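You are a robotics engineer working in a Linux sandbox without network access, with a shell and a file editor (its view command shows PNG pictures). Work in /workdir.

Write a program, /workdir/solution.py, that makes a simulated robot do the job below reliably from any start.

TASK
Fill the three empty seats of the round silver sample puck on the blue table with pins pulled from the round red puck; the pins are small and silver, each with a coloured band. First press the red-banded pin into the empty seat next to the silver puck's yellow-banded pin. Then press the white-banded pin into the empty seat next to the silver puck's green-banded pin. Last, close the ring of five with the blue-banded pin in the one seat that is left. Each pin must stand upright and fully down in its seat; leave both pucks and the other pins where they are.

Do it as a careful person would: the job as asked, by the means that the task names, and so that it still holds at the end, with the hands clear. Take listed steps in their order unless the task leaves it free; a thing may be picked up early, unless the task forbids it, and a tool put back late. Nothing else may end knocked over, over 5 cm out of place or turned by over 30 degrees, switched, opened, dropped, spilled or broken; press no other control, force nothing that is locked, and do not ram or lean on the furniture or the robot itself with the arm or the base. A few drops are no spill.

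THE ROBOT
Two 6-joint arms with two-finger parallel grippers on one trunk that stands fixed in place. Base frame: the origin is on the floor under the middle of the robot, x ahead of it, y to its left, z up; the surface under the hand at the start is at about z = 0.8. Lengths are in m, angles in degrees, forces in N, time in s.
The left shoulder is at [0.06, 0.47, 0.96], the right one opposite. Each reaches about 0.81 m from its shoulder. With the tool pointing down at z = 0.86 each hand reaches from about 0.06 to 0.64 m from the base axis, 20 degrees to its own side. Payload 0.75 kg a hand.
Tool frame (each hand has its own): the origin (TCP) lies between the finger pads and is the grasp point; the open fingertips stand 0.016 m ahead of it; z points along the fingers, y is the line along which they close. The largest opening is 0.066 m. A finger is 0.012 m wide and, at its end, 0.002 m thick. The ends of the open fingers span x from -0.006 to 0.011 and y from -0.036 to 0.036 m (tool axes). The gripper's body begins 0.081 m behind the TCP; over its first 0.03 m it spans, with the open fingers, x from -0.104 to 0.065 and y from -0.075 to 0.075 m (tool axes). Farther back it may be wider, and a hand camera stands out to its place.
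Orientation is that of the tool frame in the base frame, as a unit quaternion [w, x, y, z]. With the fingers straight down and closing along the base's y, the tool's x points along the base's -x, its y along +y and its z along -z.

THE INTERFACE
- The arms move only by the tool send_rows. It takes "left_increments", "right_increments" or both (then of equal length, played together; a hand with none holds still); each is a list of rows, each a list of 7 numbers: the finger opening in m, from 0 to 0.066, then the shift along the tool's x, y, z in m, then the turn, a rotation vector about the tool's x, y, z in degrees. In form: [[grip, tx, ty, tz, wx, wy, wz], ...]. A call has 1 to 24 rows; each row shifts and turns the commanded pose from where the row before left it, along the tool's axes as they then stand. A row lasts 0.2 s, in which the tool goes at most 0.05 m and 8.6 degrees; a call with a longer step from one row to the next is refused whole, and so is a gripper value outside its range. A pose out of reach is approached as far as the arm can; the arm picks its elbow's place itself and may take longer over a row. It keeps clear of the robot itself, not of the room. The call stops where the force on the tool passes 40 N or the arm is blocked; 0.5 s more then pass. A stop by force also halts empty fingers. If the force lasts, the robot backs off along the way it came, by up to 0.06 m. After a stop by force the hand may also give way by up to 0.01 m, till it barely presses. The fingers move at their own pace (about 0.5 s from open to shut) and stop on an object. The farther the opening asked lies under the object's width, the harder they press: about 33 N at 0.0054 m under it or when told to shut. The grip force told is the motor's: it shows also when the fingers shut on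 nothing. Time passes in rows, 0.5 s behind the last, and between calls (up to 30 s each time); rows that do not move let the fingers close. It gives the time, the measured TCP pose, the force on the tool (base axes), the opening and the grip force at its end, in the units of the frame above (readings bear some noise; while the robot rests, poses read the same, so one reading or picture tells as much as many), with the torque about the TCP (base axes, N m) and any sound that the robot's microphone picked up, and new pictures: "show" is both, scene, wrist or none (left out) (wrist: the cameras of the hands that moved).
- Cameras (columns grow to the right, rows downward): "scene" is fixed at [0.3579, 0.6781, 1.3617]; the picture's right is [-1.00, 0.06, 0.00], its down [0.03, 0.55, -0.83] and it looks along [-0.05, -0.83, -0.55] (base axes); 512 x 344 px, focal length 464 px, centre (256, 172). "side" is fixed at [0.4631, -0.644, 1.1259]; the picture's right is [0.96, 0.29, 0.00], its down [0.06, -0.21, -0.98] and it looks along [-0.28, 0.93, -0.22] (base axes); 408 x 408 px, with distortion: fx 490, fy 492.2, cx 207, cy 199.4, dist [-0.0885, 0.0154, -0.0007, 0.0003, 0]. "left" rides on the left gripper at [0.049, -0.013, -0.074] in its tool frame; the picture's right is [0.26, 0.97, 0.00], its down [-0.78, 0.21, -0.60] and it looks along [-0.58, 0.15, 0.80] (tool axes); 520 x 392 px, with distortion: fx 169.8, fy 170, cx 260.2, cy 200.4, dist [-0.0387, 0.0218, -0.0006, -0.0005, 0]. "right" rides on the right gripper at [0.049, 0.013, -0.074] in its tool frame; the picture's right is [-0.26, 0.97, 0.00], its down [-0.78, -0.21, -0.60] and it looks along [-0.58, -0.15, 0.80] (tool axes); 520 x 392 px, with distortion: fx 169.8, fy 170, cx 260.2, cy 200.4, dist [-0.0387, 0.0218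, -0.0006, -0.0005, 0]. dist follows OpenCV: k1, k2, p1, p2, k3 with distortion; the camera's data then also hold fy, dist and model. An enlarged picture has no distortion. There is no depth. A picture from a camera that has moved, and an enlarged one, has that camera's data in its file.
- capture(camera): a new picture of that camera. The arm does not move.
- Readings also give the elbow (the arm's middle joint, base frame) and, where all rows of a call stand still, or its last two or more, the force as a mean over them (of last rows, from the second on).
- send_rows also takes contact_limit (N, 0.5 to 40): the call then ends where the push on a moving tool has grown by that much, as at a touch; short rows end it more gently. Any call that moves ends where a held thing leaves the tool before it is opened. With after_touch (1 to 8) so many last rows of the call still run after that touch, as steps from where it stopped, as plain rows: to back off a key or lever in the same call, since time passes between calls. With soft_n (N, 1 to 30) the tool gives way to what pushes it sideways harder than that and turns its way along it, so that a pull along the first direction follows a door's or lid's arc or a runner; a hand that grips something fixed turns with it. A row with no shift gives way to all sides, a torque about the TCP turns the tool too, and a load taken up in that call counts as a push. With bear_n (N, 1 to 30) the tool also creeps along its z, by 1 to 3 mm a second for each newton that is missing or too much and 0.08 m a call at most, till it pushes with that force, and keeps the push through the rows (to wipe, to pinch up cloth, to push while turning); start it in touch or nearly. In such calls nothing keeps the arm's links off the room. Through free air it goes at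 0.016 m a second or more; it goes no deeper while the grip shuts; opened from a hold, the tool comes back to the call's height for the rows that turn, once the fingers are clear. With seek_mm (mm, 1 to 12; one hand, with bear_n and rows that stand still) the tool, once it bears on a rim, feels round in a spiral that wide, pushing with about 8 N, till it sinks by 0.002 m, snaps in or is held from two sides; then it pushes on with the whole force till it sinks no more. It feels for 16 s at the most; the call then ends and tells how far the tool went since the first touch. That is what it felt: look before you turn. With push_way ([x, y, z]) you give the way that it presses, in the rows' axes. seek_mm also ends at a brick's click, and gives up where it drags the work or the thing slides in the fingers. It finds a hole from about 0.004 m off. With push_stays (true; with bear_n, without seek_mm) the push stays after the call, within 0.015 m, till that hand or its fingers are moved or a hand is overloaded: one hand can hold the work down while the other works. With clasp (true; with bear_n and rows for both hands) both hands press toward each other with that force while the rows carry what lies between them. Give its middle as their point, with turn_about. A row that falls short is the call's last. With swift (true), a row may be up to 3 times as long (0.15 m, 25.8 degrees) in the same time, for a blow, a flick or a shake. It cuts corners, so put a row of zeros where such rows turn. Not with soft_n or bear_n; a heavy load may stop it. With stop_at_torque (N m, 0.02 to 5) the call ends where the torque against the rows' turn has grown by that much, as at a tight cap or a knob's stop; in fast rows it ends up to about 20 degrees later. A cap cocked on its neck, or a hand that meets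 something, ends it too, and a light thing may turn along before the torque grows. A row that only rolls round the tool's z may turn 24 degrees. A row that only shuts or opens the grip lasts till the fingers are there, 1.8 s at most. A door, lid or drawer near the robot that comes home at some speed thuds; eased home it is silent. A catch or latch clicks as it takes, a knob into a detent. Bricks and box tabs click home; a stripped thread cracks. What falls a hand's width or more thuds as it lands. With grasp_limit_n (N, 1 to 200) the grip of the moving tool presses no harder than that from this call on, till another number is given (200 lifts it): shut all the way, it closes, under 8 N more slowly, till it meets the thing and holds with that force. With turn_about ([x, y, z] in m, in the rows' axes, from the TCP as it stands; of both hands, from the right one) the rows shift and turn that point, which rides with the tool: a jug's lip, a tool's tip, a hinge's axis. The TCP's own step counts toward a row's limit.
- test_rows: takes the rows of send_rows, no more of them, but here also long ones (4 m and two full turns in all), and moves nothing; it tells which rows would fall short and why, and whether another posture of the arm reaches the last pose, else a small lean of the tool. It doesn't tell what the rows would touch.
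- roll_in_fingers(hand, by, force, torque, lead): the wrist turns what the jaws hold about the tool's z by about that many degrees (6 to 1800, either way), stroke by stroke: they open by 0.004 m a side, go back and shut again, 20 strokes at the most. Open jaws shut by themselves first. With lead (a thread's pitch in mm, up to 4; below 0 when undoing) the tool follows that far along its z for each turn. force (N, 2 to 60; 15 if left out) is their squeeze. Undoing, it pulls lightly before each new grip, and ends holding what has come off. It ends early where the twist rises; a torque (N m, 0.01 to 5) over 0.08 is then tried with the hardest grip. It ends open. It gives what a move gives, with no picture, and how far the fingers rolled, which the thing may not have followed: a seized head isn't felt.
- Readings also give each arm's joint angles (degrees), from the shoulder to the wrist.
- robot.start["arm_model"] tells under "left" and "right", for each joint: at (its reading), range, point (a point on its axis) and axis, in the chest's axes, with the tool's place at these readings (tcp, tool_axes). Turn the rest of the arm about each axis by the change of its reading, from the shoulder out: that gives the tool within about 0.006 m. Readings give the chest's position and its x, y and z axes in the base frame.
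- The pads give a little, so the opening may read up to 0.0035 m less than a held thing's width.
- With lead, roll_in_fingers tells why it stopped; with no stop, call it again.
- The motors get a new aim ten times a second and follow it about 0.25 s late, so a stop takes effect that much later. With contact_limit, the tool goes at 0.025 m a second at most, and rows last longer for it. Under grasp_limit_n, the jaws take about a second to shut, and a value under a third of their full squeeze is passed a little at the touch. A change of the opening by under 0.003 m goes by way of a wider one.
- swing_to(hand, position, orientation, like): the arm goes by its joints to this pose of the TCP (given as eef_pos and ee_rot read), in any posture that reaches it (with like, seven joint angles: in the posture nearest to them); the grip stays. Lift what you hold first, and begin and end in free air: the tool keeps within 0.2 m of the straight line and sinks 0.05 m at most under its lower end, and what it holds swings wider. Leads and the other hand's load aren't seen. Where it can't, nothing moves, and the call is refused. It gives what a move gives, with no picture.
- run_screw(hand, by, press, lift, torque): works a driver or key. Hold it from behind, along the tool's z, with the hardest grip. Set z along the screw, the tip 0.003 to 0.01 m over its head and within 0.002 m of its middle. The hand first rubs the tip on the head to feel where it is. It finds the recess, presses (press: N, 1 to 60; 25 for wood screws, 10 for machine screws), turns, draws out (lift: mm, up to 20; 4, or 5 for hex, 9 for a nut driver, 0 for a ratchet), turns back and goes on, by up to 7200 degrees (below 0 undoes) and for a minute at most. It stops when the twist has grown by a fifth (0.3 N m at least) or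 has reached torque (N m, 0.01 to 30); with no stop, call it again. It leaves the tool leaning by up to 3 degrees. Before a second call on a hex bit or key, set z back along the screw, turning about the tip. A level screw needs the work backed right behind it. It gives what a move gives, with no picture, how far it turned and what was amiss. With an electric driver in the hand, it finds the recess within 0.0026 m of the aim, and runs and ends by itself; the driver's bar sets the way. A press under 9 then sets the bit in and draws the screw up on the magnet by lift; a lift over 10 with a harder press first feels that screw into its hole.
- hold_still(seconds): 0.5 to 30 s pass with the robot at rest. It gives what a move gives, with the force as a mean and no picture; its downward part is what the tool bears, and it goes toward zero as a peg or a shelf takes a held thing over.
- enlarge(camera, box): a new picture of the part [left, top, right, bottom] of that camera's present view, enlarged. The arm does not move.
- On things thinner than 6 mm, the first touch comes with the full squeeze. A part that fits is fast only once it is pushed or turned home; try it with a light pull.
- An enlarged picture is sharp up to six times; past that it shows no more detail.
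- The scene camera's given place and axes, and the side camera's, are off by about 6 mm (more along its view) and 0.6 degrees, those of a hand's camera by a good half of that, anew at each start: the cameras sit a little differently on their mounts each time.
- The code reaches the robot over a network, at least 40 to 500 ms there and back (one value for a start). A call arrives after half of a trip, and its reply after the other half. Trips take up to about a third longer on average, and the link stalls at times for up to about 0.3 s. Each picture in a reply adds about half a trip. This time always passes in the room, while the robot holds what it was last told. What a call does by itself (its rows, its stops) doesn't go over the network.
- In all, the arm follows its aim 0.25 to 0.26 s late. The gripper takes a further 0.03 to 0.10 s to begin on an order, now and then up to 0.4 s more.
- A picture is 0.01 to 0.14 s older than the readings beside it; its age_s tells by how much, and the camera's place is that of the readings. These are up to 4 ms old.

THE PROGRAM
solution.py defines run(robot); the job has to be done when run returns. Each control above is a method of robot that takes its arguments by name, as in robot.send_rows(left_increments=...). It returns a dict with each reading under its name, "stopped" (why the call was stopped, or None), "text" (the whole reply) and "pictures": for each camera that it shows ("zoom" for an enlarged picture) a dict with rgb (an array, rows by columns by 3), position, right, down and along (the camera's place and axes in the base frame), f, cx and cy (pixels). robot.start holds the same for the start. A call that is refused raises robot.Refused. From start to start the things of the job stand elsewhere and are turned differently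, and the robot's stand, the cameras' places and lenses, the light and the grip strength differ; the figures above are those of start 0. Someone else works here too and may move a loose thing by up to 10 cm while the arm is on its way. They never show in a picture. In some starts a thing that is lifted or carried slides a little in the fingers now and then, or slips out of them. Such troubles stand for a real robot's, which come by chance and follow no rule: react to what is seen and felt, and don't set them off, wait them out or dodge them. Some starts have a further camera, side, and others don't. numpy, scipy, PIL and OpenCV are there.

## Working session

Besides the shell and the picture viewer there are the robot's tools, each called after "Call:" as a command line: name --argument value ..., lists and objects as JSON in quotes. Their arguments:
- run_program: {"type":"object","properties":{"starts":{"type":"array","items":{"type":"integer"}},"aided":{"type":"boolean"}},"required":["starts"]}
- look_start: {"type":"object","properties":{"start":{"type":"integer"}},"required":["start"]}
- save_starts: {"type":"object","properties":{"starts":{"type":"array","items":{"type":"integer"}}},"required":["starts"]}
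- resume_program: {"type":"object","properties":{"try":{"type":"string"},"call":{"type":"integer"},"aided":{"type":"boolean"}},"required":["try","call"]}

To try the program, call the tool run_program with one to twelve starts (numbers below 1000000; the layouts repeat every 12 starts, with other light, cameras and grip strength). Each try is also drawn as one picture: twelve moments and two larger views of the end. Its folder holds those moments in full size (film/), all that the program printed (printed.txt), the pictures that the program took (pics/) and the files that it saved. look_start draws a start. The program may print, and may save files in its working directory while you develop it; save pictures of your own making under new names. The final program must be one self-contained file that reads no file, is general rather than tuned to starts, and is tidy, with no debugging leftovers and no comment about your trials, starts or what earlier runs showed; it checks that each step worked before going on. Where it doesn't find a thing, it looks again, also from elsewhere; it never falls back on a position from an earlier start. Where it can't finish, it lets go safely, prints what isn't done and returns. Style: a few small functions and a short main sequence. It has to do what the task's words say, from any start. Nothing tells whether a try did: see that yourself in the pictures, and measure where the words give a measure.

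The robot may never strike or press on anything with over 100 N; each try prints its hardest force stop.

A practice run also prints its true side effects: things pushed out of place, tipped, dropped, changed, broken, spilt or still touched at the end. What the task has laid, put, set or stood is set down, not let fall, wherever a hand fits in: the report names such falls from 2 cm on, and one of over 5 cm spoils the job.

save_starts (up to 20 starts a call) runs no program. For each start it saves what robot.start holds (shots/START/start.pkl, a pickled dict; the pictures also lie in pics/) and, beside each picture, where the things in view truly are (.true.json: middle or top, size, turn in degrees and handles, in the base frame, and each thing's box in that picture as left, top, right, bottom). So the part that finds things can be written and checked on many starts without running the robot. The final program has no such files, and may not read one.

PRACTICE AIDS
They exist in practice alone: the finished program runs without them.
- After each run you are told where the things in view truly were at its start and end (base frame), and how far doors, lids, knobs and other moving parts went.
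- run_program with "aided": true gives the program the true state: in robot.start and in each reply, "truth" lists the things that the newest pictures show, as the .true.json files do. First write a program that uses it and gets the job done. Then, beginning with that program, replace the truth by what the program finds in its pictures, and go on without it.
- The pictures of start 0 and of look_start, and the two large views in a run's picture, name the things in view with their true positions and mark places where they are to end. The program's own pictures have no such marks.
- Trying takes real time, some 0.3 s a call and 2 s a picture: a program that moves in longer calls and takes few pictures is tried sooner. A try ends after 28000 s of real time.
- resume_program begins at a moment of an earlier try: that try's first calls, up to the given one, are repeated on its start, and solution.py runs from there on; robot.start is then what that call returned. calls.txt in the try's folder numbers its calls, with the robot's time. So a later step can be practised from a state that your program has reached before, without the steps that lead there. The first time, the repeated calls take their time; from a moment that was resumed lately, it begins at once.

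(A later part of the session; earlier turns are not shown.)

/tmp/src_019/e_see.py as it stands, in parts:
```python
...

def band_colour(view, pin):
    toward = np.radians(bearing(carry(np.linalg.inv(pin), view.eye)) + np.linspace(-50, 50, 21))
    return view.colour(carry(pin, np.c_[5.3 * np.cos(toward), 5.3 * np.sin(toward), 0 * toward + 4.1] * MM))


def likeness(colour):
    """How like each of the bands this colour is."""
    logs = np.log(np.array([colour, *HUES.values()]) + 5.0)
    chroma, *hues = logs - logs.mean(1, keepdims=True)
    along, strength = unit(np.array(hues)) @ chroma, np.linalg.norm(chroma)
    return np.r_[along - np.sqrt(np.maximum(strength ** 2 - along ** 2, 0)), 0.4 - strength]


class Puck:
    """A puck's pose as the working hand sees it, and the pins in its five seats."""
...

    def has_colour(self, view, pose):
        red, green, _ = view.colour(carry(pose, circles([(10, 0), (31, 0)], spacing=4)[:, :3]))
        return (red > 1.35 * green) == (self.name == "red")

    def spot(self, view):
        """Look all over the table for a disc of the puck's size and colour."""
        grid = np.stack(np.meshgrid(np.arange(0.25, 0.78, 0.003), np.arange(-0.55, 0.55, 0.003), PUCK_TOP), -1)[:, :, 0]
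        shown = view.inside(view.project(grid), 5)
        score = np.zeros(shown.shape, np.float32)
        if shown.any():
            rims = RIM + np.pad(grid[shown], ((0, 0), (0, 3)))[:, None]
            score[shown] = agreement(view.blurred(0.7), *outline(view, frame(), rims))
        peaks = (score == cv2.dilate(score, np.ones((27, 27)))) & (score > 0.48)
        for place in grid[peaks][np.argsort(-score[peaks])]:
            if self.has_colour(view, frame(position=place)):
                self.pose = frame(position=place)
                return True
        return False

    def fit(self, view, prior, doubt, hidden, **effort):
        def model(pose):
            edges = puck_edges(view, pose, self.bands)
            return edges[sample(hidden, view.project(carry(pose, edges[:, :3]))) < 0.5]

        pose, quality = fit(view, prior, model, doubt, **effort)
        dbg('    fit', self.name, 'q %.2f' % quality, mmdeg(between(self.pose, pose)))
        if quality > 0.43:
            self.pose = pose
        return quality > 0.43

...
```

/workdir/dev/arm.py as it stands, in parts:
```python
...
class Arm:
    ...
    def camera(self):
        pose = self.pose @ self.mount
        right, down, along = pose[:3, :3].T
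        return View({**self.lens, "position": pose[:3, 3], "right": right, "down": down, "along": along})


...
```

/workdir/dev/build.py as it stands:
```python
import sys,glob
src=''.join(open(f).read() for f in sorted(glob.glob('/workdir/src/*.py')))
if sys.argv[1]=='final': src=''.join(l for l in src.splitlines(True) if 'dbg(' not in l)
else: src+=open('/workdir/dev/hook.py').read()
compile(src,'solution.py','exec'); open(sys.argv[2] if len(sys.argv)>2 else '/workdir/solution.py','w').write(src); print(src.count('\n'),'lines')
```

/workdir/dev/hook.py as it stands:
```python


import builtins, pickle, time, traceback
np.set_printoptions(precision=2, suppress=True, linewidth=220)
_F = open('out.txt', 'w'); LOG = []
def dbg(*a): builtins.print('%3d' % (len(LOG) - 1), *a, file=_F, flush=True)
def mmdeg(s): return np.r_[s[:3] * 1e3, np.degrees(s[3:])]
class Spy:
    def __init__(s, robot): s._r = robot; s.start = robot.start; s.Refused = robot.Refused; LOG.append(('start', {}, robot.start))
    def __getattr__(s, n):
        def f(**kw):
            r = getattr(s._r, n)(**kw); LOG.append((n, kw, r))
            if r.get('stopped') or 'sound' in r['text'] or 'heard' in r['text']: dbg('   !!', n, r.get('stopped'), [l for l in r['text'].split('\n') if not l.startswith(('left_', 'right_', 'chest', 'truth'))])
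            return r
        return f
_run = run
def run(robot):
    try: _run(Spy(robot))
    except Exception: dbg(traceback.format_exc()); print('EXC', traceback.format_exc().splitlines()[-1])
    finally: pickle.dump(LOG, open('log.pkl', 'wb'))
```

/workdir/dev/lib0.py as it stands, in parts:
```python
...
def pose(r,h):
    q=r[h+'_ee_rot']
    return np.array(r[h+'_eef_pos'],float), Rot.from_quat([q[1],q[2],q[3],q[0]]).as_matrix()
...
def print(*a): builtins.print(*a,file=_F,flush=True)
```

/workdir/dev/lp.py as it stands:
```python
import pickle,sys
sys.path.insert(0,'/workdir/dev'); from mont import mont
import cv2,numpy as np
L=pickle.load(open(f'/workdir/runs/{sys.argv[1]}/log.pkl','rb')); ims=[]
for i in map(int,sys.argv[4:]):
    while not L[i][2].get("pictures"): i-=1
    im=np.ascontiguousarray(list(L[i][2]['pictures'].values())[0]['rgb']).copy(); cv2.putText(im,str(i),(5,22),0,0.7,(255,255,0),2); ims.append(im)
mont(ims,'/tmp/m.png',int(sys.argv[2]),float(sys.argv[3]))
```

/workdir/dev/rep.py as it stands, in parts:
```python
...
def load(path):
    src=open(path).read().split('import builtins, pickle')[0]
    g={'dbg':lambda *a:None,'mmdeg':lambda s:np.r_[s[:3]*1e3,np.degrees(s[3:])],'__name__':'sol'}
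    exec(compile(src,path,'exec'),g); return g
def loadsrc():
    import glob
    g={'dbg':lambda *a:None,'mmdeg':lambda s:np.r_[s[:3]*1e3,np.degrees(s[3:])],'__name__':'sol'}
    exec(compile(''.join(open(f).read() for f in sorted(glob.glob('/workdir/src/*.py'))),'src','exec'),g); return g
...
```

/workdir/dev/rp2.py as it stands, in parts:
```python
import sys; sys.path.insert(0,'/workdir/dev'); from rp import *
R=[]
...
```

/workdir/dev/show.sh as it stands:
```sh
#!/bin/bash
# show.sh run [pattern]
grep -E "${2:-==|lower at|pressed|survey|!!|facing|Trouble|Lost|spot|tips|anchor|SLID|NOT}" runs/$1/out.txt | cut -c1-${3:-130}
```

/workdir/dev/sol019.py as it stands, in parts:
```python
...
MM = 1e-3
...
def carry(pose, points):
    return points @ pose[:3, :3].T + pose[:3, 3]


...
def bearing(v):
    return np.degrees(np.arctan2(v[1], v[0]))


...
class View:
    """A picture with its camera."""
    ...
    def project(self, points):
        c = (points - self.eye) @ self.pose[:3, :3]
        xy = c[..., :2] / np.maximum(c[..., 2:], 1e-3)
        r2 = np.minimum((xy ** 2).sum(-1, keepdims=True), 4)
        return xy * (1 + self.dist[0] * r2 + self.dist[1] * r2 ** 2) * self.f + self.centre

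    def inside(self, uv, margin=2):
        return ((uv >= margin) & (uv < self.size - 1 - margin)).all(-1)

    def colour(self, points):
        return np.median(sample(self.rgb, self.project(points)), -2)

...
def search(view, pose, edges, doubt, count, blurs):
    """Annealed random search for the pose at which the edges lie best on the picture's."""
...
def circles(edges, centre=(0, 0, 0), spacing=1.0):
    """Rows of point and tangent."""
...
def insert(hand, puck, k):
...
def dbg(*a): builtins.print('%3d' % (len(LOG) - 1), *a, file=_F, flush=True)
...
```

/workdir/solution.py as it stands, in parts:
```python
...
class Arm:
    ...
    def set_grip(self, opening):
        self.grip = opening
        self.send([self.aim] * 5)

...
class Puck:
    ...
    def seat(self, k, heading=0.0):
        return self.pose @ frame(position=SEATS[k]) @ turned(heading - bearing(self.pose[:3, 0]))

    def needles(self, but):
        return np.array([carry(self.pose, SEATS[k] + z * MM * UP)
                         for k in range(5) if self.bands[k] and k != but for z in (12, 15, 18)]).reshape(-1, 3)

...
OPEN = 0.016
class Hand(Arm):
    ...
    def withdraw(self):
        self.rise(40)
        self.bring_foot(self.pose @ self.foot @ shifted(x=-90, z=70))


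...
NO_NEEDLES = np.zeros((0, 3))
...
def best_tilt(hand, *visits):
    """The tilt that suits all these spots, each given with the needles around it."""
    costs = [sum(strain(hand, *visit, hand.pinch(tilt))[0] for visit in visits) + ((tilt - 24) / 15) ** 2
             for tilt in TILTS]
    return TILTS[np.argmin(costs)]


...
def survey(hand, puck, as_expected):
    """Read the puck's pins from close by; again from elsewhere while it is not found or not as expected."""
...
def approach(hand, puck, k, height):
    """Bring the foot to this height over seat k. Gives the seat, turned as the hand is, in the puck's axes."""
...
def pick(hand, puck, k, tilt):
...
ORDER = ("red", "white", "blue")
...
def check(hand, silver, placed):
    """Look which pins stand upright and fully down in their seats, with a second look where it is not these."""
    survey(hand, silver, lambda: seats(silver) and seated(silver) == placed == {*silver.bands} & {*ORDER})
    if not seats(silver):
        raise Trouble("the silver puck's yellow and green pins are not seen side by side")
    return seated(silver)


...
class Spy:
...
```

```bash
cd /workdir && dev/show.sh 019_start34 "==|lower at|pressed|survey|anchor" 120 | sed -n 1,200p | grep -B12 -A22 -m1 UNEXP; grep -B3 "NOT FOUND" runs/019_start38/out.txt | grep -v dq | cut -c1-100; grep "fit " runs/019_start38/out.txt | awk '{print $1,$3,$5}' | tr '\n' ';'
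```

```text
 33   survey silver [None, None, 'green', 'yellow', None] rim 0.2 [399.77  74.42 818.57] lean 1.4 ok
 39   lower at [-2.27 -1.36 20.54] miss 5.67 
 41   lower at [ 2.3  -0.13 10.31] miss 0.74 
 43   lower at [-1.41 -0.54  4.61] miss 1.97 
 45   lower at [1.28 0.99 5.69] miss 1.20 
 47   lower at [0.45 0.66 7.43] miss 0.95 
 49   lower at [ 0.92 -1.    4.85] miss 1.02 
 51   lower at [1.57 0.33 6.75] miss 0.77 
 53   lower at [1.2  0.81 3.16] miss 1.30 dipped
 55   lower at [ 0.14 -0.32  4.49] miss 0.43 
 57   lower at [-0.76  0.41  0.66] miss 0.58 dipped
 59   pressed [-0.05  0.65  1.2 ] rim 1.26
 66   survey silver [None, None, 'green', 'yellow', 'red'] rim 3.2 [399.09  72.29 819.38] lean 1.6 UNEXPECTED
 69   survey silver [None, None, 'green', 'yellow', 'red'] rim 3.3 [400.28  74.44 819.39] lean 1.4 UNEXPECTED
 72   survey silver [None, None, 'green', 'yellow', 'red'] rim 3.3 [398.59  72.15 816.84] lean 1.4 UNEXPECTED
 72 == red right tilt 24 from silver
 76   lower at [-1.48 -0.57 19.97] miss 5.08 
 78   lower at [ 1.62  0.56 13.33] miss 1.23 
 80   lower at [ 0.29 -0.38  2.36] miss 0.40 
 82   lower at [-0.14 -1.27  0.04] miss 1.27 dipped
 91   survey silver [None, None, 'green', 'yellow', None] rim 0.0 [400.25  73.19 819.01] lean 1.5 ok
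 97   lower at [-0.35 -1.71 24.37] miss 4.44 
 99   lower at [1.69 0.2  5.9 ] miss 0.99 
101   lower at [0.18 0.19 5.54] miss 0.56 
103   lower at [-0.37  0.46  1.04] miss 0.46 dipped
105   pressed [0.52 0.3  0.95] rim 1.59
112   survey silver [None, None, 'green', 'yellow', 'red'] rim 0.0 [400.2   72.46 818.48] lean 1.6 ok
115   survey red ['blue', 'green', 'yellow', 'white', None] rim 0.1 [ 460.   -104.19  820.05] lean 1.3 ok
115 == white right tilt 30 from red
119   lower at [-1.87 -1.28 20.95] miss 6.62 
121   lower at [ 3.33  0.18 11.93] miss 1.08 
123   lower at [0.75 0.38 3.69] miss 0.12 
125   lower at [ 0.38 -0.25 -0.15] miss 0.48 dipped
127     anchor 0.70
134   survey silver [None, None, 'green', 'yellow', 'red'] rim 0.1 [400.02  72.68 818.39] lean 1.5 ok
 10   survey silver [None, None, None, 'green', 'yellow'] rim 0.2 [383.1  150.34 818.64] lean 2.7 ok
 10   facing cost 0.0 clr 9.0 el 54 w 45 sw 0
 12   NOT FOUND red
 14   facing cost 0.0 clr 9.0 el 54 w 45 sw 0
 16   NOT FOUND red
--
 70   survey silver ['red', None, None, 'green', 'yellow'] rim 0.2 [384.3  151.6  819.33] lean 2.8 o
 70   facing cost 0.3 clr 9.0 el 52 w 46 sw 0
 72   NOT FOUND red
 74   facing cost 0.0 clr 9.0 el 54 w 45 sw 0
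 76   NOT FOUND red
--
122   survey silver ['red', None, 'white', 'green', 'yellow'] rim 0.2 [385.02 151.15 819.66] lean 2.
122   facing cost 0.2 clr 9.0 el 52 w 46 sw 0
124   NOT FOUND red
126   facing cost 0.1 clr 9.0 el 53 w 46 sw 0
128   NOT FOUND red
9 silver 0.62;10 silver 0.66;20 red 0.59;21 red 0.50;23 red 0.54;25 red 0.50;27 red 0.49;29 red 0.46;31 red 0.49;33 red 0.47;35 red 0.48;37 red 0.48;45 silver 0.65;47 silver 0.59;50 silver 0.62;53 silver 0.60;55 silver 0.59;57 silver 0.53;59 silver 0.52;61 silver 0.50;63 silver 0.49;69 silver 0.69;70 silver 0.69;81 red 0.64;82 red 0.56;84 red 0.48;86 red 0.48;88 red 0.46;90 red 0.44;92 red 0.47;99 silver 0.60;101 silver 0.56;104 silver 0.53;107 silver 0.52;109 silver 0.51;111 silver 0.52;113 silver 0.60;115 silver 0.60;121 silver 0.67;122 silver 0.68;132 red 0.68;133 red 0.57;135 red 0.62;137 red 0.63;139 red 0.58;141 red 0.57;148 silver 0.61;150 silver 0.56;153 silver 0.57;156 silver 0.53;159 silver 0.53;161 silver 0.50;163 silver 0.53;165 silver 0.52;167 silver 0.52;169 silver 0.53;171 silver 0.55;173 silver 0.55;179 silver 0.65;180 silver 0.63;
```

```bash
cd /workdir && python3 - <<'E'
import pickle,numpy as np
L=pickle.load(open('runs/019_start34/log.pkl','rb'))
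for i in (49,53,55,57,59,66,82,84,103,105,112):
    T=L[i][2]['truth']; p=[t for t in T if t['name']=='red sample pin'][0]
    print(i,p['centre'],p['tilt'],p.get('foot_top_z'),[t['top'] for t in T if t['name'].startswith('seat')][0])
E
sed -n '/^ 5[5-9]/p;/^ 6[0-2]/p;/^ 8[3-6]/p;/^10[3-5]/p' runs/019_start34/out.txt | cut -c1-140;  python3 dev/lp.py 019_start34 3 0.9 55 57 59 66 82 105; cp /tmp/m.png /tmp/m1.png; python3 dev/lp.py 019_start38 3 0.9 12 16 20 72 90 132
```

```text
49 [0.398, 0.057, 0.836] 1 [0.827, 0.845] [0.397, 0.057, 0.822]
53 [0.397, 0.058, 0.834] 1 [0.825, 0.843] [0.397, 0.057, 0.822]
55 [0.397, 0.057, 0.835] 0 [0.826, 0.845] [0.397, 0.057, 0.822]
57 [0.396, 0.056, 0.832] 1 [0.822, 0.841] [0.397, 0.056, 0.822]
59 [0.396, 0.056, 0.832] 1 [0.823, 0.841] [0.397, 0.056, 0.822]
66 [0.397, 0.055, 0.832] 15 [0.822, 0.843] [0.397, 0.056, 0.822]
82 [0.397, 0.055, 0.832] 15 [0.822, 0.843] [0.397, 0.056, 0.822]
84 [0.398, 0.055, 0.832] 8 [0.822, 0.842] [0.397, 0.056, 0.822]
103 [0.397, 0.055, 0.831] 6 [0.822, 0.841] [0.397, 0.055, 0.822]
105 [0.398, 0.056, 0.831] 6 [0.821, 0.841] [0.397, 0.055, 0.822]
112 [0.398, 0.056, 0.831] 0 [0.822, 0.84] [0.397, 0.056, 0.822]
 55     pin q 0.60 0.59  [ 0.01 -0.    0.01  0.07 -0.12] corner at [-0.7   0.05  2.49] lean 2.3 gap 0.0094
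 55     fit silver q 0.64 [ 0.05 -0.24  0.11  0.01  0.    0.16]
 55   lower at [ 0.14 -0.32  4.49] miss 0.43 
 56       dq [0.   0.55 0.   0.   0.   0.  ] miss [-0.   -0.25  0.05  0.12  0.29 -0.1 ] sag [-0.02 -1.66 -0.49  1.32 -0.01 -0.44] [0.13 1.3 
 57     pin q 0.50 0.51  [-0.02 -0.01 -0.03 -0.19  0.15] corner at [-0.69  0.04  2.52] lean 2.2 gap 0.0094
 57     fit silver q 0.65 [-0.25 -1.1  -0.11 -0.02 -0.01 -0.08]
 57   lower at [-0.76  0.41  0.66] miss 0.58 dipped
 58       dq [0.   0.55 0.   0.   0.   0.  ] miss [-0.01 -0.47 -0.26  0.19  0.1  -0.  ] sag [-0.02 -1.66 -0.49  1.32 -0.01 -0.44] [0.13 1.3 
 59     pin q 0.55 0.56  [ 0.01  0.   -0.01  0.07  0.21] corner at [-0.71  0.04  2.52] lean 2.0 gap 0.0094
 59     fit silver q 0.64 [-0.11  0.18  0.1   0.04  0.01 -0.08]
 59   pressed [-0.05  0.65  1.2 ] rim 1.26
 60       dq [0. 0. 0. 0. 0. 0.] miss [ 0.02  0.01 -0.43 -0.11  0.39  0.09] sag [-0.02 -1.66 -0.49  1.32 -0.01 -0.44] [0.13 1.3  0.4  0.16 0
 62       dq [ 0.   -2.27  0.    0.28  1.53 -0.69] miss [ 0.01 -0.13  0.21  0.27 -0.42 -0.24] sag [-0.02 -1.66 -0.49  1.32 -0.01 -0.44] [0.1
 62   facing cost 0.0 clr 9.0 el 58 w 51 sw 0
 84     pin q 0.57 0.57  [-1.47 -0.77  0.2   6.   -3.55] corner at [ 0.29 -0.21  2.87] lean 6.8 gap 0.0091
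 85       dq [ 0.   -2.39  0.    0.55  1.08 -1.32] miss [-0.02 -0.17 -0.23 -0.12  0.22  0.11] sag [-0.05 -1.75 -0.38  1.11 -0.15 -0.38] [0.1
 86     pin q 0.53 0.52  [ 0.03  0.04 -0.01  0.37 -0.13] corner at [ 0.26 -0.23  2.88] lean 7.2 gap 0.0091
 86   facing cost 0.3 clr 9.0 el 52 w 58 sw 0
103     pin q 0.47 0.48  [ 0.   -0.02 -0.01 -0.04  0.13] corner at [ 0.22 -0.23  2.97] lean 7.0 gap 0.0091
103     fit silver q 0.64 [ 0.2  -0.12  0.03  0.08 -0.04 -0.07]
103   lower at [-0.37  0.46  1.04] miss 0.46 dipped
104       dq [0.   0.55 0.   0.   0.   0.  ] miss [-0.01 -0.39 -0.29  0.03  0.09 -0.09] sag [-0.05 -1.42 -0.7   1.1   0.04 -0.33] [0.1  1.29
105     pin q 0.48 0.50  [-0.   -0.03 -0.01 -0.43  0.23] corner at [ 0.22 -0.22  2.98] lean 6.5 gap 0.0091
105     fit silver q 0.64 [-0.15 -0.06  0.03 -0.04 -0.03 -0.03]
105   pressed [0.52 0.3  0.95] rim 1.59
```

View /tmp/m1.png

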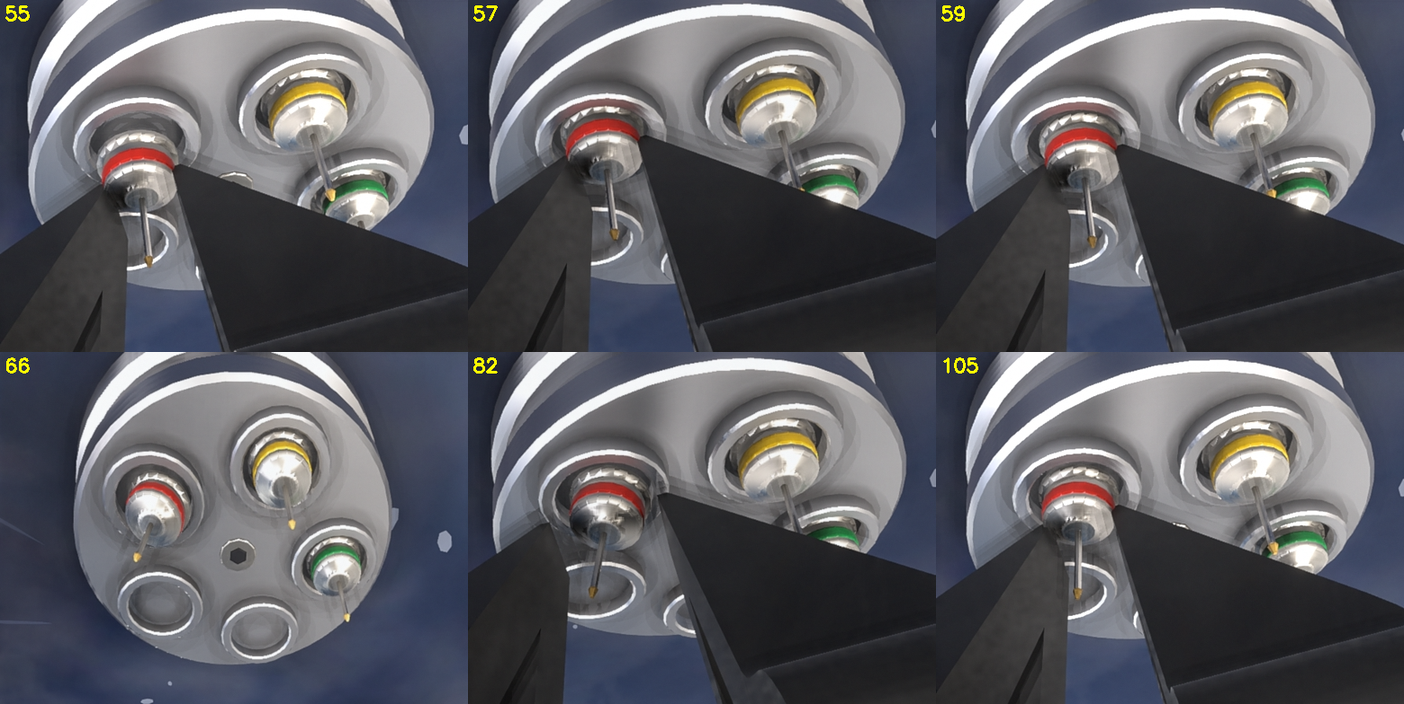

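View /tmp/m.png

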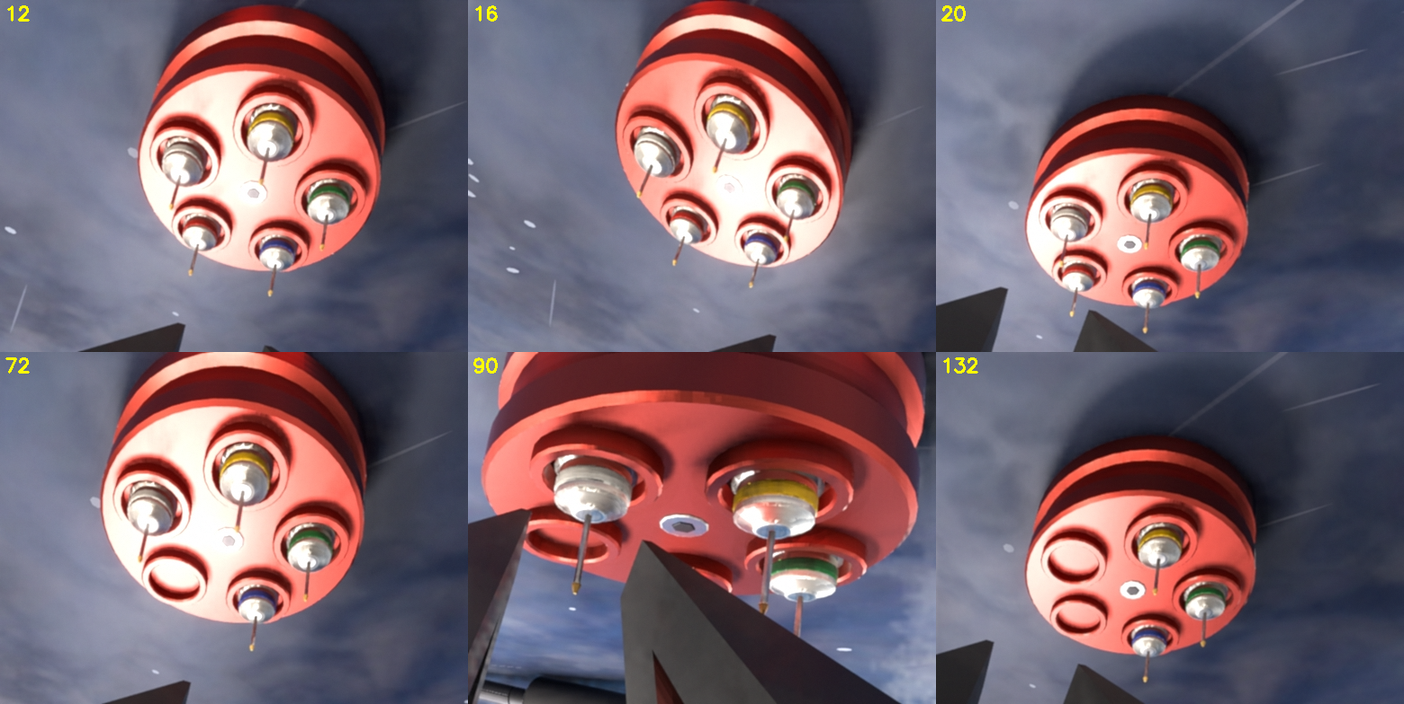

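```bash
cd /workdir && python3 - <<'E'
import sys; sys.path.insert(0,'/workdir/dev'); from ed import *
cut('e_see.py','    def has_colour(','    def spot(','''    def has_colour(self, view, pose):
        """Glare can wash out the top, so the near wall is looked at too."""
        top = circles([(10, 0), (31, 0)], spacing=4)[:, :3]
        colours = view.colour(carry(pose, top)), wall_colour(view, pose, 33.5, -3)
        dbg('    colour', self.name, *[np.round(c[0] / c[1], 2) for c in colours])
        return any(red > 1.35 * green for red, green, _ in colours) == (self.name == "red")

''')
cut('e_see.py','def band_colour(','def likeness(','''def wall_colour(view, pose, radius, height):
    """The colour of a round thing's wall where it faces the camera."""
    a = np.radians(bearing(carry(np.linalg.inv(pose), view.eye)) + np.linspace(-50, 50, 21))
    return view.colour(carry(pose, np.c_[radius * np.cos(a), radius * np.sin(a), 0 * a + height] * MM))


def band_colour(view, pin):
    return wall_colour(view, pin, 5.3, 4.1)


''')
sub('e_see.py','''        if quality > 0.43:
            self.pose = pose
        return quality > 0.43''','''        if quality > 0.39:
            self.pose = pose
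        return quality > 0.39''')
E
cat dev/rep.py | head -20; ls shots | tr '\n' ' '; cat > /tmp/t.py <<'E'
import sys,glob,pickle,numpy as np,json
sys.path.insert(0,'/workdir/dev'); from rep import loadsrc
g=loadsrc(); globals().update({k:v for k,v in g.items() if k[0]!='_'})
out={}
for p in sorted(glob.glob('/workdir/runs/01[689]*/log.pkl')):
    L=pickle.load(open(p,'rb')); T={}
    for _,_,r in L[:12]:
        for t in r.get('truth',[]): T.setdefault(t['name'],t)
    row=[]
    for cam,pic in L[0][2]['pictures'].items():
        v=View(pic)
        for n in('red','silver'):
            lines=[]; g['dbg']=lambda *a:lines.append(a); pk=Puck(n)
            if pk.spot(v):
                e=np.linalg.norm(pk.pose[:2,3]-T[n+' sample puck']['centre'][:2])*1e3; row.append('%s%s:%.0f'%(cam[:2],n[0],e)); out.setdefault((cam in('scene','side'),n),[]).append(lines[-1][2:])
                if e>45: print('WRONG',p,cam,n,pk.pose[:3,3])
            else: row.append('%s%s:-'%(cam[:2],n[0]))
    print(p[14:25],*row)
for k,v in out.items(): print(k,np.min(v,0),np.max(v,0),np.max(v,1).min())
E
python3 /tmp/t.py
```

```text
"""replay a logged run through a solution file; collect see_pin and read_pins calls"""
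import pickle,sys,os,numpy as np
def load(path):
    src=open(path).read().split('import builtins, pickle')[0]
    g={'dbg':lambda *a:None,'mmdeg':lambda s:np.r_[s[:3]*1e3,np.degrees(s[3:])],'__name__':'sol'}
    exec(compile(src,path,'exec'),g); return g
def loadsrc():
    import glob
    g={'dbg':lambda *a:None,'mmdeg':lambda s:np.r_[s[:3]*1e3,np.degrees(s[3:])],'__name__':'sol'}
    exec(compile(''.join(open(f).read() for f in sorted(glob.glob('/workdir/src/*.py'))),'src','exec'),g); return g
class Fake:
    class Refused(Exception): pass
    def __init__(s,L): s.L=L; s.i=0; s.start=L[0][2]
    def __getattr__(s,n):
        def f(**kw):
            s.i+=1; assert s.L[s.i][0]==n,(s.i,n,s.L[s.i][0]); return s.L[s.i][2]
        return f
if __name__=='__main__':
    run=sys.argv[1]; g=load(f'/workdir/runs/{run}/solution.py'); L=pickle.load(open(f'/workdir/runs/{run}/log.pkl','rb')); F=Fake(L); out=[]; reads=[]
    H=g['Hand']; old=H.see_pin; P=g['Puck']; oldr=P.read_pins
0 1 10 11 12 13 14 15 16 17 18 19 2 3 4 5 6 7 8 9 016_start20 scr:7 scs:9 rir:- ris:- ler:- les:21 sir:4 sis:6
016_start21 scr:9 scs:9 rir:15 ris:- ler:- les:- sir:6 sis:4
016_start22 scr:6 scs:6 rir:9 ris:20 ler:- les:8 sir:6 sis:4
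016_start23 scr:14 scs:9 rir:- ris:8 ler:13 les:22 sir:3 sis:8
016_start24 scr:8 scs:4 rir:10 ris:- ler:24 les:25 sir:18 sis:11
016_start25 scr:22 scs:18 rir:- ris:- ler:- les:13 sir:21 sis:19
016_start26 scr:9 scs:8 rir:17 ris:22 ler:30 les:5 sir:12 sis:14
016_start27 scr:23 scs:18 rir:24 ris:- ler:- les:6 sir:4 sis:4
016_start28 scr:10 scs:9 rir:- ris:26 ler:19 les:21 sir:2 sis:6
WRONG /workdir/runs/016_start29/log.pkl right silver [ 0.664 -0.547  0.822]
016_start29 scr:11 scs:11 rir:18 ris:829 ler:- les:26 sir:9 sis:11
016_start30 scr:10 scs:11 rir:9 ris:- ler:11 les:7 sir:5 sis:7
WRONG /workdir/runs/016_start31/log.pkl right silver [ 0.778 -0.532  0.822]
016_start31 scr:8 scs:8 rir:- ris:662 ler:- les:5 sir:- sis:18
018_start33 scr:9 scs:12 rir:21 ris:28 ler:22 les:- sir:12 sis:10
WRONG /workdir/runs/019_start31/log.pkl right silver [ 0.778 -0.532  0.822]
019_start31 scr:8 scs:8 rir:- ris:662 ler:- les:5 sir:- sis:18
019_start34 scr:15 scs:13 rir:- ris:- ler:- les:16 sir:6 sis:10
019_start35 scr:10 scs:11 rir:- ris:- ler:16 les:22 sir:3 sis:3
019_start36 scr:8 scs:11 rir:13 ris:23 ler:- les:26 sir:21 sis:31
019_start37 scr:8 scs:8 rir:- ris:- ler:- les:4 sir:3 sis:5
019_start38 scr:9 scs:12 rir:16 ris:22 ler:32 les:8 sir:6 sis:16
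019_start39 scr:6 scs:6 rir:27 ris:- ler:13 les:22 sir:4 sis:4
019_start40 scr:9 scs:10 rir:- ris:- ler:19 les:- sir:9 sis:10
019_start41 scr:20 scs:15 rir:- ris:- ler:29 les:20 sir:9 sis:4
019_start42 scr:11 scs:11 rir:5 ris:- ler:5 les:- sir:13 sis:16
019_start43 scr:9 scs:10 rir:24 ris:9 ler:- les:13 sir:2 sis:3
019_start44 scr:9 scs:9 rir:- ris:- ler:- les:23 sir:- sis:10
(True, 'red') [1.62 1.11] [ 2.59 42.46] 2.33
(True, 'silver') [0.96 0.87] [1.11 1.15] 0.97
(False, 'silver') [0.94 0.97] [1.13 1.11] 0.97
(False, 'red') [1.01 1.62] [2.71 7.61] 2.27
```

```bash
cd /workdir && python3 - <<'E'
import sys; sys.path.insert(0,'/workdir/dev'); from ed import *
sub('e_see.py','red > 1.35 * green','red > 1.5 * green')
sub('e_see.py','''        shown = view.inside(view.project(grid), 5)
''','''        width = 66 * MM * view.f[0] / np.linalg.norm(grid - view.eye, axis=-1)
        shown = view.inside(view.project(grid), 5) & (width > 22)
''')
E
python3 - <<'E'
import pickle,glob,re,numpy as np
# where do slides happen: print for each carry the corner z history with the call kinds
for f in sorted(glob.glob('/workdir/runs/01[4569]*/out.txt')):
    prev=None; n=0
    for l in open(f):
        if '== ' in l: prev=None; n=0; stage='lift'
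        if 'survey silver' in l: stage='approach'
        if 'settle at' in l or 'lower at' in l:
            if prev is not None: stage='lower'
        m=re.search(r'pin q.*corner at \[(.*?)\]',l)
        if m:
            c=np.array(m[1].split(),float); n+=1
            if prev is not None and (c[2]-prev[2]>0.55): print(f[14:26],l[:4],'obs',n,stage,prev[::2],'->',c[::2])
            prev=c
E
```

```text
014_start4/o  32  obs 3 lift [-2.23  3.18] -> [-1.58  4.34]
015_start10/ 130  obs 9 lower [0.02 3.02] -> [0.73 3.83]
015_start11/  32  obs 3 lift [-1.71  2.97] -> [-1.15  3.57]
015_start11/  87  obs 8 lower [-0.41  2.11] -> [2.03 4.09]
015_start19/  54  obs 12 lower [-0.81  3.27] -> [-0.47  4.16]
015_start19/ 113  obs 8 lower [-0.44  3.07] -> [0.86 4.32]
015_start19/ 125  obs 14 lower [-0.29  3.01] -> [0.64 4.47]
015_start6/o  32  obs 3 lift [-1.19  2.93] -> [-0.88  4.04]
015_start9/o  32  obs 3 lift [-0.52  2.26] -> [-0.31  3.05]
016_start22/ 150  obs 11 lower [-1.2  3.1] -> [-0.98  3.96]
016_start23/  38  obs 5 approach [-0.93  3.45] -> [-0.38  4.18]
016_start23/  86  obs 3 lift [-1.52  3.06] -> [-0.84  4.4 ]
016_start29/  75  obs 3 lift [-0.26  2.74] -> [0.29 3.38]
019_start31/  32  obs 3 lift [1.11 2.29] -> [0.84 2.87]
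019_start37/ 120  obs 3 lift [0.53 2.7 ] -> [0.32 3.65]
019_start38/  47  obs 3 lift [0.08 3.33] -> [-0.2   4.45]
019_start38/ 153  obs 4 approach [-0.16  4.08] -> [-0.88  5.37]
019_start42/ 138  obs 3 lift [-1.11  2.09] -> [-0.77  3.83]
019_start43/  34  obs 3 lift [-0.79  2.81] -> [-0.9   4.35]
019_start43/ 149  obs 11 lower [-0.79  3.09] -> [-0.31  4.05]
019_start44/ 142  obs 3 lift [-0.92  3.18] -> [-0.5   4.65]
```

```bash
cd /workdir && cat > dev/drop.py <<'E'


# ---- dev only: let the held pin go once, somewhere on its way
import hashlib
_get = Spy.__getattr__
def _dropping(s, n):
    f = _get(s, n)
    if n != 'send_rows': return f
    def g(**kw):
        st = s.__dict__.setdefault('_st', dict(rng=np.random.default_rng(int(hashlib.md5(str(s.start['right_eef_pos']).encode()).hexdigest()[:6], 16)), n=0, carries=0))
        key = [k for k in kw if k.endswith('increments')][0]; rows = kw[key]
        if rows[0][0] > 0: st['n'] = 0
        else:
            st['n'] += 1
            if st['n'] == 1: st['carries'] += 1; st['at'] = st['rng'].choice(DROP_AT) if st['carries'] in DROP_CARRIES else -1
            if st['n'] == st['at']:
                k = int(st['rng'].uniform(0.15, 1) * (len(rows) - 3)); dbg('DROP call', st['n'], 'row', k, 'of', len(rows))
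                rows = [[0.014 if i >= k else 0.0] + r[1:] for i, r in enumerate(rows)]
                r = f(**{**kw, key: rows})
                r = f(**{key: [[0.0] * 7] * 5}, show='scene')
                dbg('DROPPED', [(t['name'][:5], t['centre'], t['tilt']) for t in r['truth'] if t['name'].endswith('sample pin') and t['name'].split()[0] in ORDER])
                return r
        return f(**kw)
    return g
Spy.__getattr__ = _dropping
E
cat > dev/x3.py <<'E'
DROP_AT = [3, 4, 4, 4, 4, 5]; DROP_CARRIES = range(9)
def fill(hand, red, silver):
    check(hand, silver, set())
    for colour in ('red', 'white', 'blue', 'green', 'yellow'):
        try:
            survey(hand, red, lambda: True)
            k = red.bands.index(colour)
            pick(hand, red, k, best_tilt(hand, (red.seat(k), red.needles(k)), (silver.seat(0), NO_NEEDLES)))
            survey(hand, silver, lambda: True); approach(hand, silver, 0, 24)
        except (Lost, ValueError) as why:
            dbg('Lost', why); hand.set_grip(OPEN)
            hand.robot.capture(camera=hand.name)
    hand.withdraw(); hand.robot.capture(camera=hand.name); r = hand.robot.capture(camera='scene')
    dbg('END', [(t['name'][:5], t['centre'], t['tilt']) for t in r['truth'] if t['name'].endswith('sample pin')])
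E
python3 dev/build.py dev; cat dev/drop.py dev/x3.py >> solution.py
```

```text
946 lines
```

Call:
run_program --starts '[48,51,54]' --aided true

```text
start 48: the program ran to its end; ended at 312 s after 146 calls; force stops 0; side effects: puck a pin green tipped; puck a pin blue was not pressed home; puck a pin white was not pressed home; puck a pin red was not pressed home; picture: runs/020_start48/film.png
truly, at the start (base frame, m): red sample pin middle [0.37, -0.071, 0.831], turned -90.0 degrees; seat of the silver sample puck top [0.456, 0.213, 0.822], turned -90.0 degrees; white sample pin middle [0.35, -0.056, 0.831], turned -90.0 degrees; seat of the silver sample puck top [0.424, 0.19, 0.822], turned -90.0 degrees; blue sample pin middle [0.39, -0.056, 0.831], turned -90.0 degrees; seat of the silver sample puck top [0.432, 0.213, 0.822], turned -90.0 degrees; yellow sample pin middle [0.358, -0.033, 0.831], turned -90.0 degrees; green sample pin middle [0.382, -0.033, 0.831], turned -90.0 degrees; red sample puck middle [0.37, -0.05, 0.812], turned -90.0 degrees; green sample pin middle [0.444, 0.175, 0.831], turned -90.0 degrees; yellow sample pin middle [0.464, 0.19, 0.831], turned -90.0 degrees; silver sample puck middle [0.444, 0.196, 0.812], turned -90.0 degrees; tool head middle [0.655, -0.204, 0.825], turned 147.0 degrees
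truly, at the end (base frame, m): red sample pin middle [0.419, 0.122, 0.809], turned -70.0 degrees; seat of the silver sample puck top [0.456, 0.213, 0.822], turned -90.0 degrees; white sample pin middle [0.443, 0.194, 0.831], turned -66.0 degrees; seat of the silver sample puck top [0.424, 0.19, 0.822], turned -90.0 degrees; blue sample pin middle [0.415, 0.079, 0.809], turned -80.0 degrees; seat of the silver sample puck top [0.432, 0.213, 0.822], turned -90.0 degrees; green sample pin middle [0.444, 0.175, 0.831], turned -90.0 degrees; silver sample puck middle [0.444, 0.196, 0.812], turned -90.0 degrees; yellow sample pin middle [0.464, 0.19, 0.831], turned -90.0 degrees; yellow sample pin middle [0.392, 0.059, 0.809], turned -83.0 degrees; green sample pin middle [0.424, 0.035, 0.805], turned -13.0 degrees; x-ray lamp middle [0.614, -0.5, 0.885], turned -90.0 degrees; right shutter lamp middle [0.599, -0.576, 0.885], turned -90.0 degrees; red sample puck middle [0.371, -0.051, 0.812], turned -94.0 degrees; left shutter lamp middle [0.652, -0.423, 0.885], turned -90.0 degrees
truly, parts that move: cream cable tag turns from -70 (shut) to 70 (open) degrees: -0 at the start, -0 to -0 on the way, -0 at the end; yellow cable tag turns from -70 (shut) to 70 (open) degrees: 0 at the start, 0 to 0 on the way, 0 at the end; x-ray start button slides from 0 (shut) to 3 (open) mm: -0 at the start, -0 to -0 on the way, -0 at the end; table top drawer slides from 0 (shut) to 340 (open) mm: 0 at the start, 0 to 0 on the way, 0 at the end; x-ray off button slides from 0 (shut) to 3 (open) mm: -0 at the start, -0 to -0 on the way, -0 at the end; left shutter button slides from 0 (shut) to 3 (open) mm: -0 at the start, -0 to -0 on the way, -0 at the end; right shutter button slides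 from 0 (shut) to 3 (open) mm: -0 at the start, -0 to -0 on the way, -0 at the end; scan button slides from 0 (shut) to 3 (open) mm: -0 at the start, -0 to -0 on the way, -0 at the end

start 51: the program ran to its end; ended at 291 s after 122 calls; force stops 0; side effects: puck a pin blue was not pressed home; puck a pin red was not pressed home; puck a pin white was not pressed home; picture: runs/020_start51/film.png
truly, at the start (base frame, m): red sample pin middle [0.385, -0.32, 0.831], turned -90.0 degrees; seat of the silver sample puck top [0.532, -0.059, 0.822], turned -94.0 degrees; white sample pin middle [0.365, -0.305, 0.831], turned -90.0 degrees; seat of the silver sample puck top [0.498, -0.08, 0.822], turned -94.0 degrees; blue sample pin middle [0.405, -0.305, 0.831], turned -90.0 degrees; seat of the silver sample puck top [0.507, -0.057, 0.822], turned -94.0 degrees; left shutter lamp middle [0.602, -0.523, 0.885], turned -90.0 degrees; x-ray lamp middle [0.564, -0.6, 0.885], turned -90.0 degrees; green sample pin middle [0.516, -0.096, 0.831], turned -94.0 degrees; silver sample puck middle [0.518, -0.075, 0.812], turned -94.0 degrees; yellow sample pin middle [0.537, -0.083, 0.831], turned -94.0 degrees; green sample pin middle [0.397, -0.282, 0.831], turned -90.0 degrees; yellow sample pin middle [0.373, -0.282, 0.831], turned -90.0 degrees; red sample puck middle [0.385, -0.299, 0.812], turned -90.0 degrees; right shutter lamp middle [0.549, -0.676, 0.885], turned -90.0 degrees; left mirror knob middle [0.69, -0.537, 1.039], turned to 0.0 degrees (shut -150.0, open 150.0)
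truly, at the end (base frame, m): red sample pin middle [0.487, -0.132, 0.809], turned -82.0 degrees; seat of the silver sample puck top [0.532, -0.059, 0.822], turned -94.0 degrees; white sample pin middle [0.404, -0.246, 0.809], turned -90.0 degrees; seat of the silver sample puck top [0.498, -0.08, 0.822], turned -94.0 degrees; blue sample pin middle [0.407, -0.307, 0.831], turned -94.0 degrees; seat of the silver sample puck top [0.507, -0.057, 0.822], turned -94.0 degrees; yellow sample pin middle [0.374, -0.283, 0.831], turned -96.0 degrees; red sample puck middle [0.386, -0.3, 0.812], turned -92.0 degrees; green sample pin middle [0.436, -0.222, 0.809], turned -90.0 degrees; left shutter lamp middle [0.602, -0.523, 0.885], turned -90.0 degrees; x-ray lamp middle [0.564, -0.6, 0.885], turned -90.0 degrees; tool head middle [0.605, -0.304, 0.825], turned 147.0 degrees
truly, parts that move: left mirror knob turns from -150 (shut) to 150 (open) degrees: 0 at the start, 0 to 0 on the way, 0 at the end; right shutter button slides from 0 (shut) to 3 (open) mm: -0 at the start, -0 to -0 on the way, -0 at the end; scan button slides from 0 (shut) to 3 (open) mm: -0 at the start, -0 to -0 on the way, -0 at the end; left shutter button slides from 0 (shut) to 3 (open) mm: -0 at the start, -0 to -0 on the way, -0 at the end; x-ray off button slides from 0 (shut) to 3 (open) mm: -0 at the start, -0 to -0 on the way, -0 at the end

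start 54: the program ran to its end; ended at 298 s after 128 calls; force stops 0; side effects: puck a pin green tipped; puck a pin blue was not pressed home; puck a pin white was not pressed home; puck a pin red was not pressed home; picture: runs/020_start54/film.png
truly, at the start (base frame, m): red sample pin middle [0.385, -0.207, 0.831], turned -90.0 degrees; seat of the silver sample puck top [0.415, -0.028, 0.822], turned 81.0 degrees; white sample pin middle [0.365, -0.193, 0.831], turned -90.0 degrees; seat of the silver sample puck top [0.451, -0.01, 0.822], turned 81.0 degrees; blue sample pin middle [0.405, -0.193, 0.831], turned -90.0 degrees; seat of the silver sample puck top [0.44, -0.032, 0.822], turned 81.0 degrees; yellow sample pin middle [0.411, -0.004, 0.831], turned 81.0 degrees; green sample pin middle [0.433, 0.008, 0.831], turned 81.0 degrees; silver sample puck middle [0.43, -0.013, 0.812], turned 81.0 degrees; yellow sample pin middle [0.373, -0.169, 0.831], turned -90.0 degrees; green sample pin middle [0.397, -0.169, 0.831], turned -90.0 degrees; red sample puck middle [0.385, -0.186, 0.812], turned -90.0 degrees; x-ray off button middle [0.738, 0.07, 0.863], slid to -0.0 (shut 0.0, open 0.003); left shutter button middle [0.738, -0.02, 0.863], slid to -0.0 (shut 0.0, open 0.003); tool head middle [0.605, -0.304, 0.825], turned 147.0 degrees; x-ray start button middle [0.738, 0.16, 0.863], slid to -0.0 (shut 0.0, open 0.003)
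truly, at the end (base frame, m): red sample pin middle [0.432, -0.013, 0.831], turned -76.0 degrees; seat of the silver sample puck top [0.415, -0.028, 0.822], turned 81.0 degrees; white sample pin middle [0.422, -0.116, 0.805], turned 115.0 degrees; seat of the silver sample puck top [0.451, -0.01, 0.822], turned 81.0 degrees; blue sample pin middle [0.412, -0.128, 0.809], turned -86.0 degrees; seat of the silver sample puck top [0.44, -0.032, 0.822], turned 81.0 degrees; red sample puck middle [0.384, -0.186, 0.812], turned -93.0 degrees; green sample pin middle [0.439, -0.124, 0.805], turned -130.0 degrees; yellow sample pin middle [0.411, -0.07, 0.809], turned -94.0 degrees; yellow sample pin middle [0.411, -0.004, 0.831], turned 81.0 degrees; silver sample puck middle [0.43, -0.013, 0.812], turned 81.0 degrees; green sample pin middle [0.433, 0.008, 0.831], turned 81.0 degrees; tool head middle [0.605, -0.304, 0.825], turned 147.0 degrees
truly, parts that move: x-ray off button slides from 0 (shut) to 3 (open) mm: -0 at the start, -0 to -0 on the way, -0 at the end; left shutter button slides from 0 (shut) to 3 (open) mm: -0 at the start, -0 to -0 on the way, -0 at the end; x-ray start button slides from 0 (shut) to 3 (open) mm: -0 at the start, -0 to -0 on the way, -0 at the end; right shutter button slides from 0 (shut) to 3 (open) mm: -0 at the start, -0 to -0 on the way, -0 at the end; scan button slides from 0 (shut) to 3 (open) mm: -0 at the start, -0 to -0 on the way, -0 at the end; voltage dial turns from 0 (shut) to 270 (open) degrees: 270 at the start, 270 to 270 on the way, 270 at the end
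```

```bash
cd /workdir && grep -h -E "DROP|END" runs/020*/out.txt | cut -c1-220; python3 - <<'E'
import pickle
for s in (48,54):
    L=pickle.load(open(f'/workdir/runs/020_start{s}/log.pkl','rb')); print(s,[i for i,(n,kw,r) in enumerate(L) if n=='capture'],len(L))
E
python3 dev/lp.py 020_start48 3 1 $(python3 -c "
import pickle
L=pickle.load(open('/workdir/runs/020_start48/log.pkl','rb')); print(*[i for i,(n,kw,r) in enumerate(L) if n=='capture' and kw['camera'] in('left','right')])")
```

```text
 32 DROP call 4 row 15 of 23
 34 DROPPED [('red s', [0.419, 0.122, 0.809], 0), ('white', [0.351, -0.056, 0.831], 0), ('blue ', [0.391, -0.057, 0.831], 0)]
 66 DROP call 5 row 2 of 8
 68 DROPPED [('red s', [0.419, 0.122, 0.809], 0), ('white', [0.443, 0.194, 0.831], 0), ('blue ', [0.39, -0.057, 0.831], 0)]
 90 DROP call 4 row 11 of 22
 92 DROPPED [('red s', [0.419, 0.122, 0.809], 0), ('white', [0.443, 0.194, 0.831], 0), ('blue ', [0.415, 0.079, 0.809], 0)]
114 DROP call 4 row 12 of 20
116 DROPPED [('red s', [0.419, 0.122, 0.809], 0), ('white', [0.443, 0.194, 0.831], 0), ('blue ', [0.415, 0.079, 0.809], 0)]
138 DROP call 4 row 8 of 21
140 DROPPED [('red s', [0.419, 0.122, 0.809], 0), ('white', [0.443, 0.194, 0.831], 0), ('blue ', [0.415, 0.079, 0.809], 0)]
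145 END [('red s', [0.419, 0.122, 0.809], 0), ('white', [0.443, 0.194, 0.831], 0), ('blue ', [0.415, 0.079, 0.809], 0), ('green', [0.444, 0.175, 0.831], 0), ('yello', [0.464, 0.19, 0.831], 0), ('yello', [0.392, 0.059, 0.
 28 DROP call 4 row 16 of 23
 30 DROPPED [('red s', [0.487, -0.132, 0.809], 0), ('white', [0.365, -0.304, 0.831], 0), ('blue ', [0.405, -0.306, 0.831], 0)]
 50 DROP call 4 row 6 of 23
 52 DROPPED [('red s', [0.487, -0.132, 0.809], 0), ('white', [0.404, -0.246, 0.809], 0), ('blue ', [0.406, -0.305, 0.831], 0)]
 71 DROP call 3 row 3 of 10
 73 DROPPED [('red s', [0.487, -0.132, 0.809], 0), ('white', [0.404, -0.246, 0.809], 0), ('blue ', [0.407, -0.307, 0.831], 1)]
 93 DROP call 4 row 6 of 20
 95 DROPPED [('red s', [0.487, -0.132, 0.809], 0), ('white', [0.404, -0.246, 0.809], 0), ('blue ', [0.406, -0.306, 0.831], 1)]
114 DROP call 3 row 8 of 12
116 DROPPED [('red s', [0.487, -0.132, 0.809], 0), ('white', [0.404, -0.246, 0.809], 0), ('blue ', [0.407, -0.307, 0.831], 1)]
121 END [('red s', [0.487, -0.132, 0.809], 0), ('white', [0.404, -0.246, 0.809], 0), ('blue ', [0.407, -0.307, 0.831], 1), ('yello', [0.374, -0.283, 0.831], 0), ('green', [0.436, -0.222, 0.809], 0), ('green', [0.516, -0.
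 32 DROP call 5 row 2 of 8
 34 DROPPED [('red s', [0.432, -0.013, 0.831], 2), ('white', [0.365, -0.193, 0.831], 0), ('blue ', [0.405, -0.193, 0.831], 0)]
 54 DROP call 4 row 3 of 17
 56 DROPPED [('red s', [0.432, -0.013, 0.831], 2), ('white', [0.422, -0.117, 0.805], 99), ('blue ', [0.404, -0.194, 0.831], 0)]
 76 DROP call 4 row 6 of 17
 78 DROPPED [('red s', [0.432, -0.013, 0.831], 2), ('white', [0.422, -0.117, 0.805], 99), ('blue ', [0.412, -0.128, 0.809], 0)]
 98 DROP call 4 row 2 of 15
100 DROPPED [('red s', [0.432, -0.013, 0.831], 2), ('white', [0.422, -0.116, 0.805], 100), ('blue ', [0.412, -0.128, 0.809], 0)]
120 DROP call 4 row 9 of 16
122 DROPPED [('red s', [0.432, -0.013, 0.831], 2), ('white', [0.422, -0.116, 0.805], 100), ('blue ', [0.412, -0.128, 0.809], 0)]
127 END [('red s', [0.432, -0.013, 0.831], 2), ('white', [0.422, -0.116, 0.805], 100), ('blue ', [0.412, -0.128, 0.809], 0), ('yello', [0.411, -0.004, 0.831], 0), ('yello', [0.411, -0.07, 0.809], 0), ('green', [0.433, 0.
48 [1, 2, 36, 70, 94, 118, 142, 144, 145] 147
54 [1, 2, 36, 58, 80, 102, 124, 126, 127] 129
```

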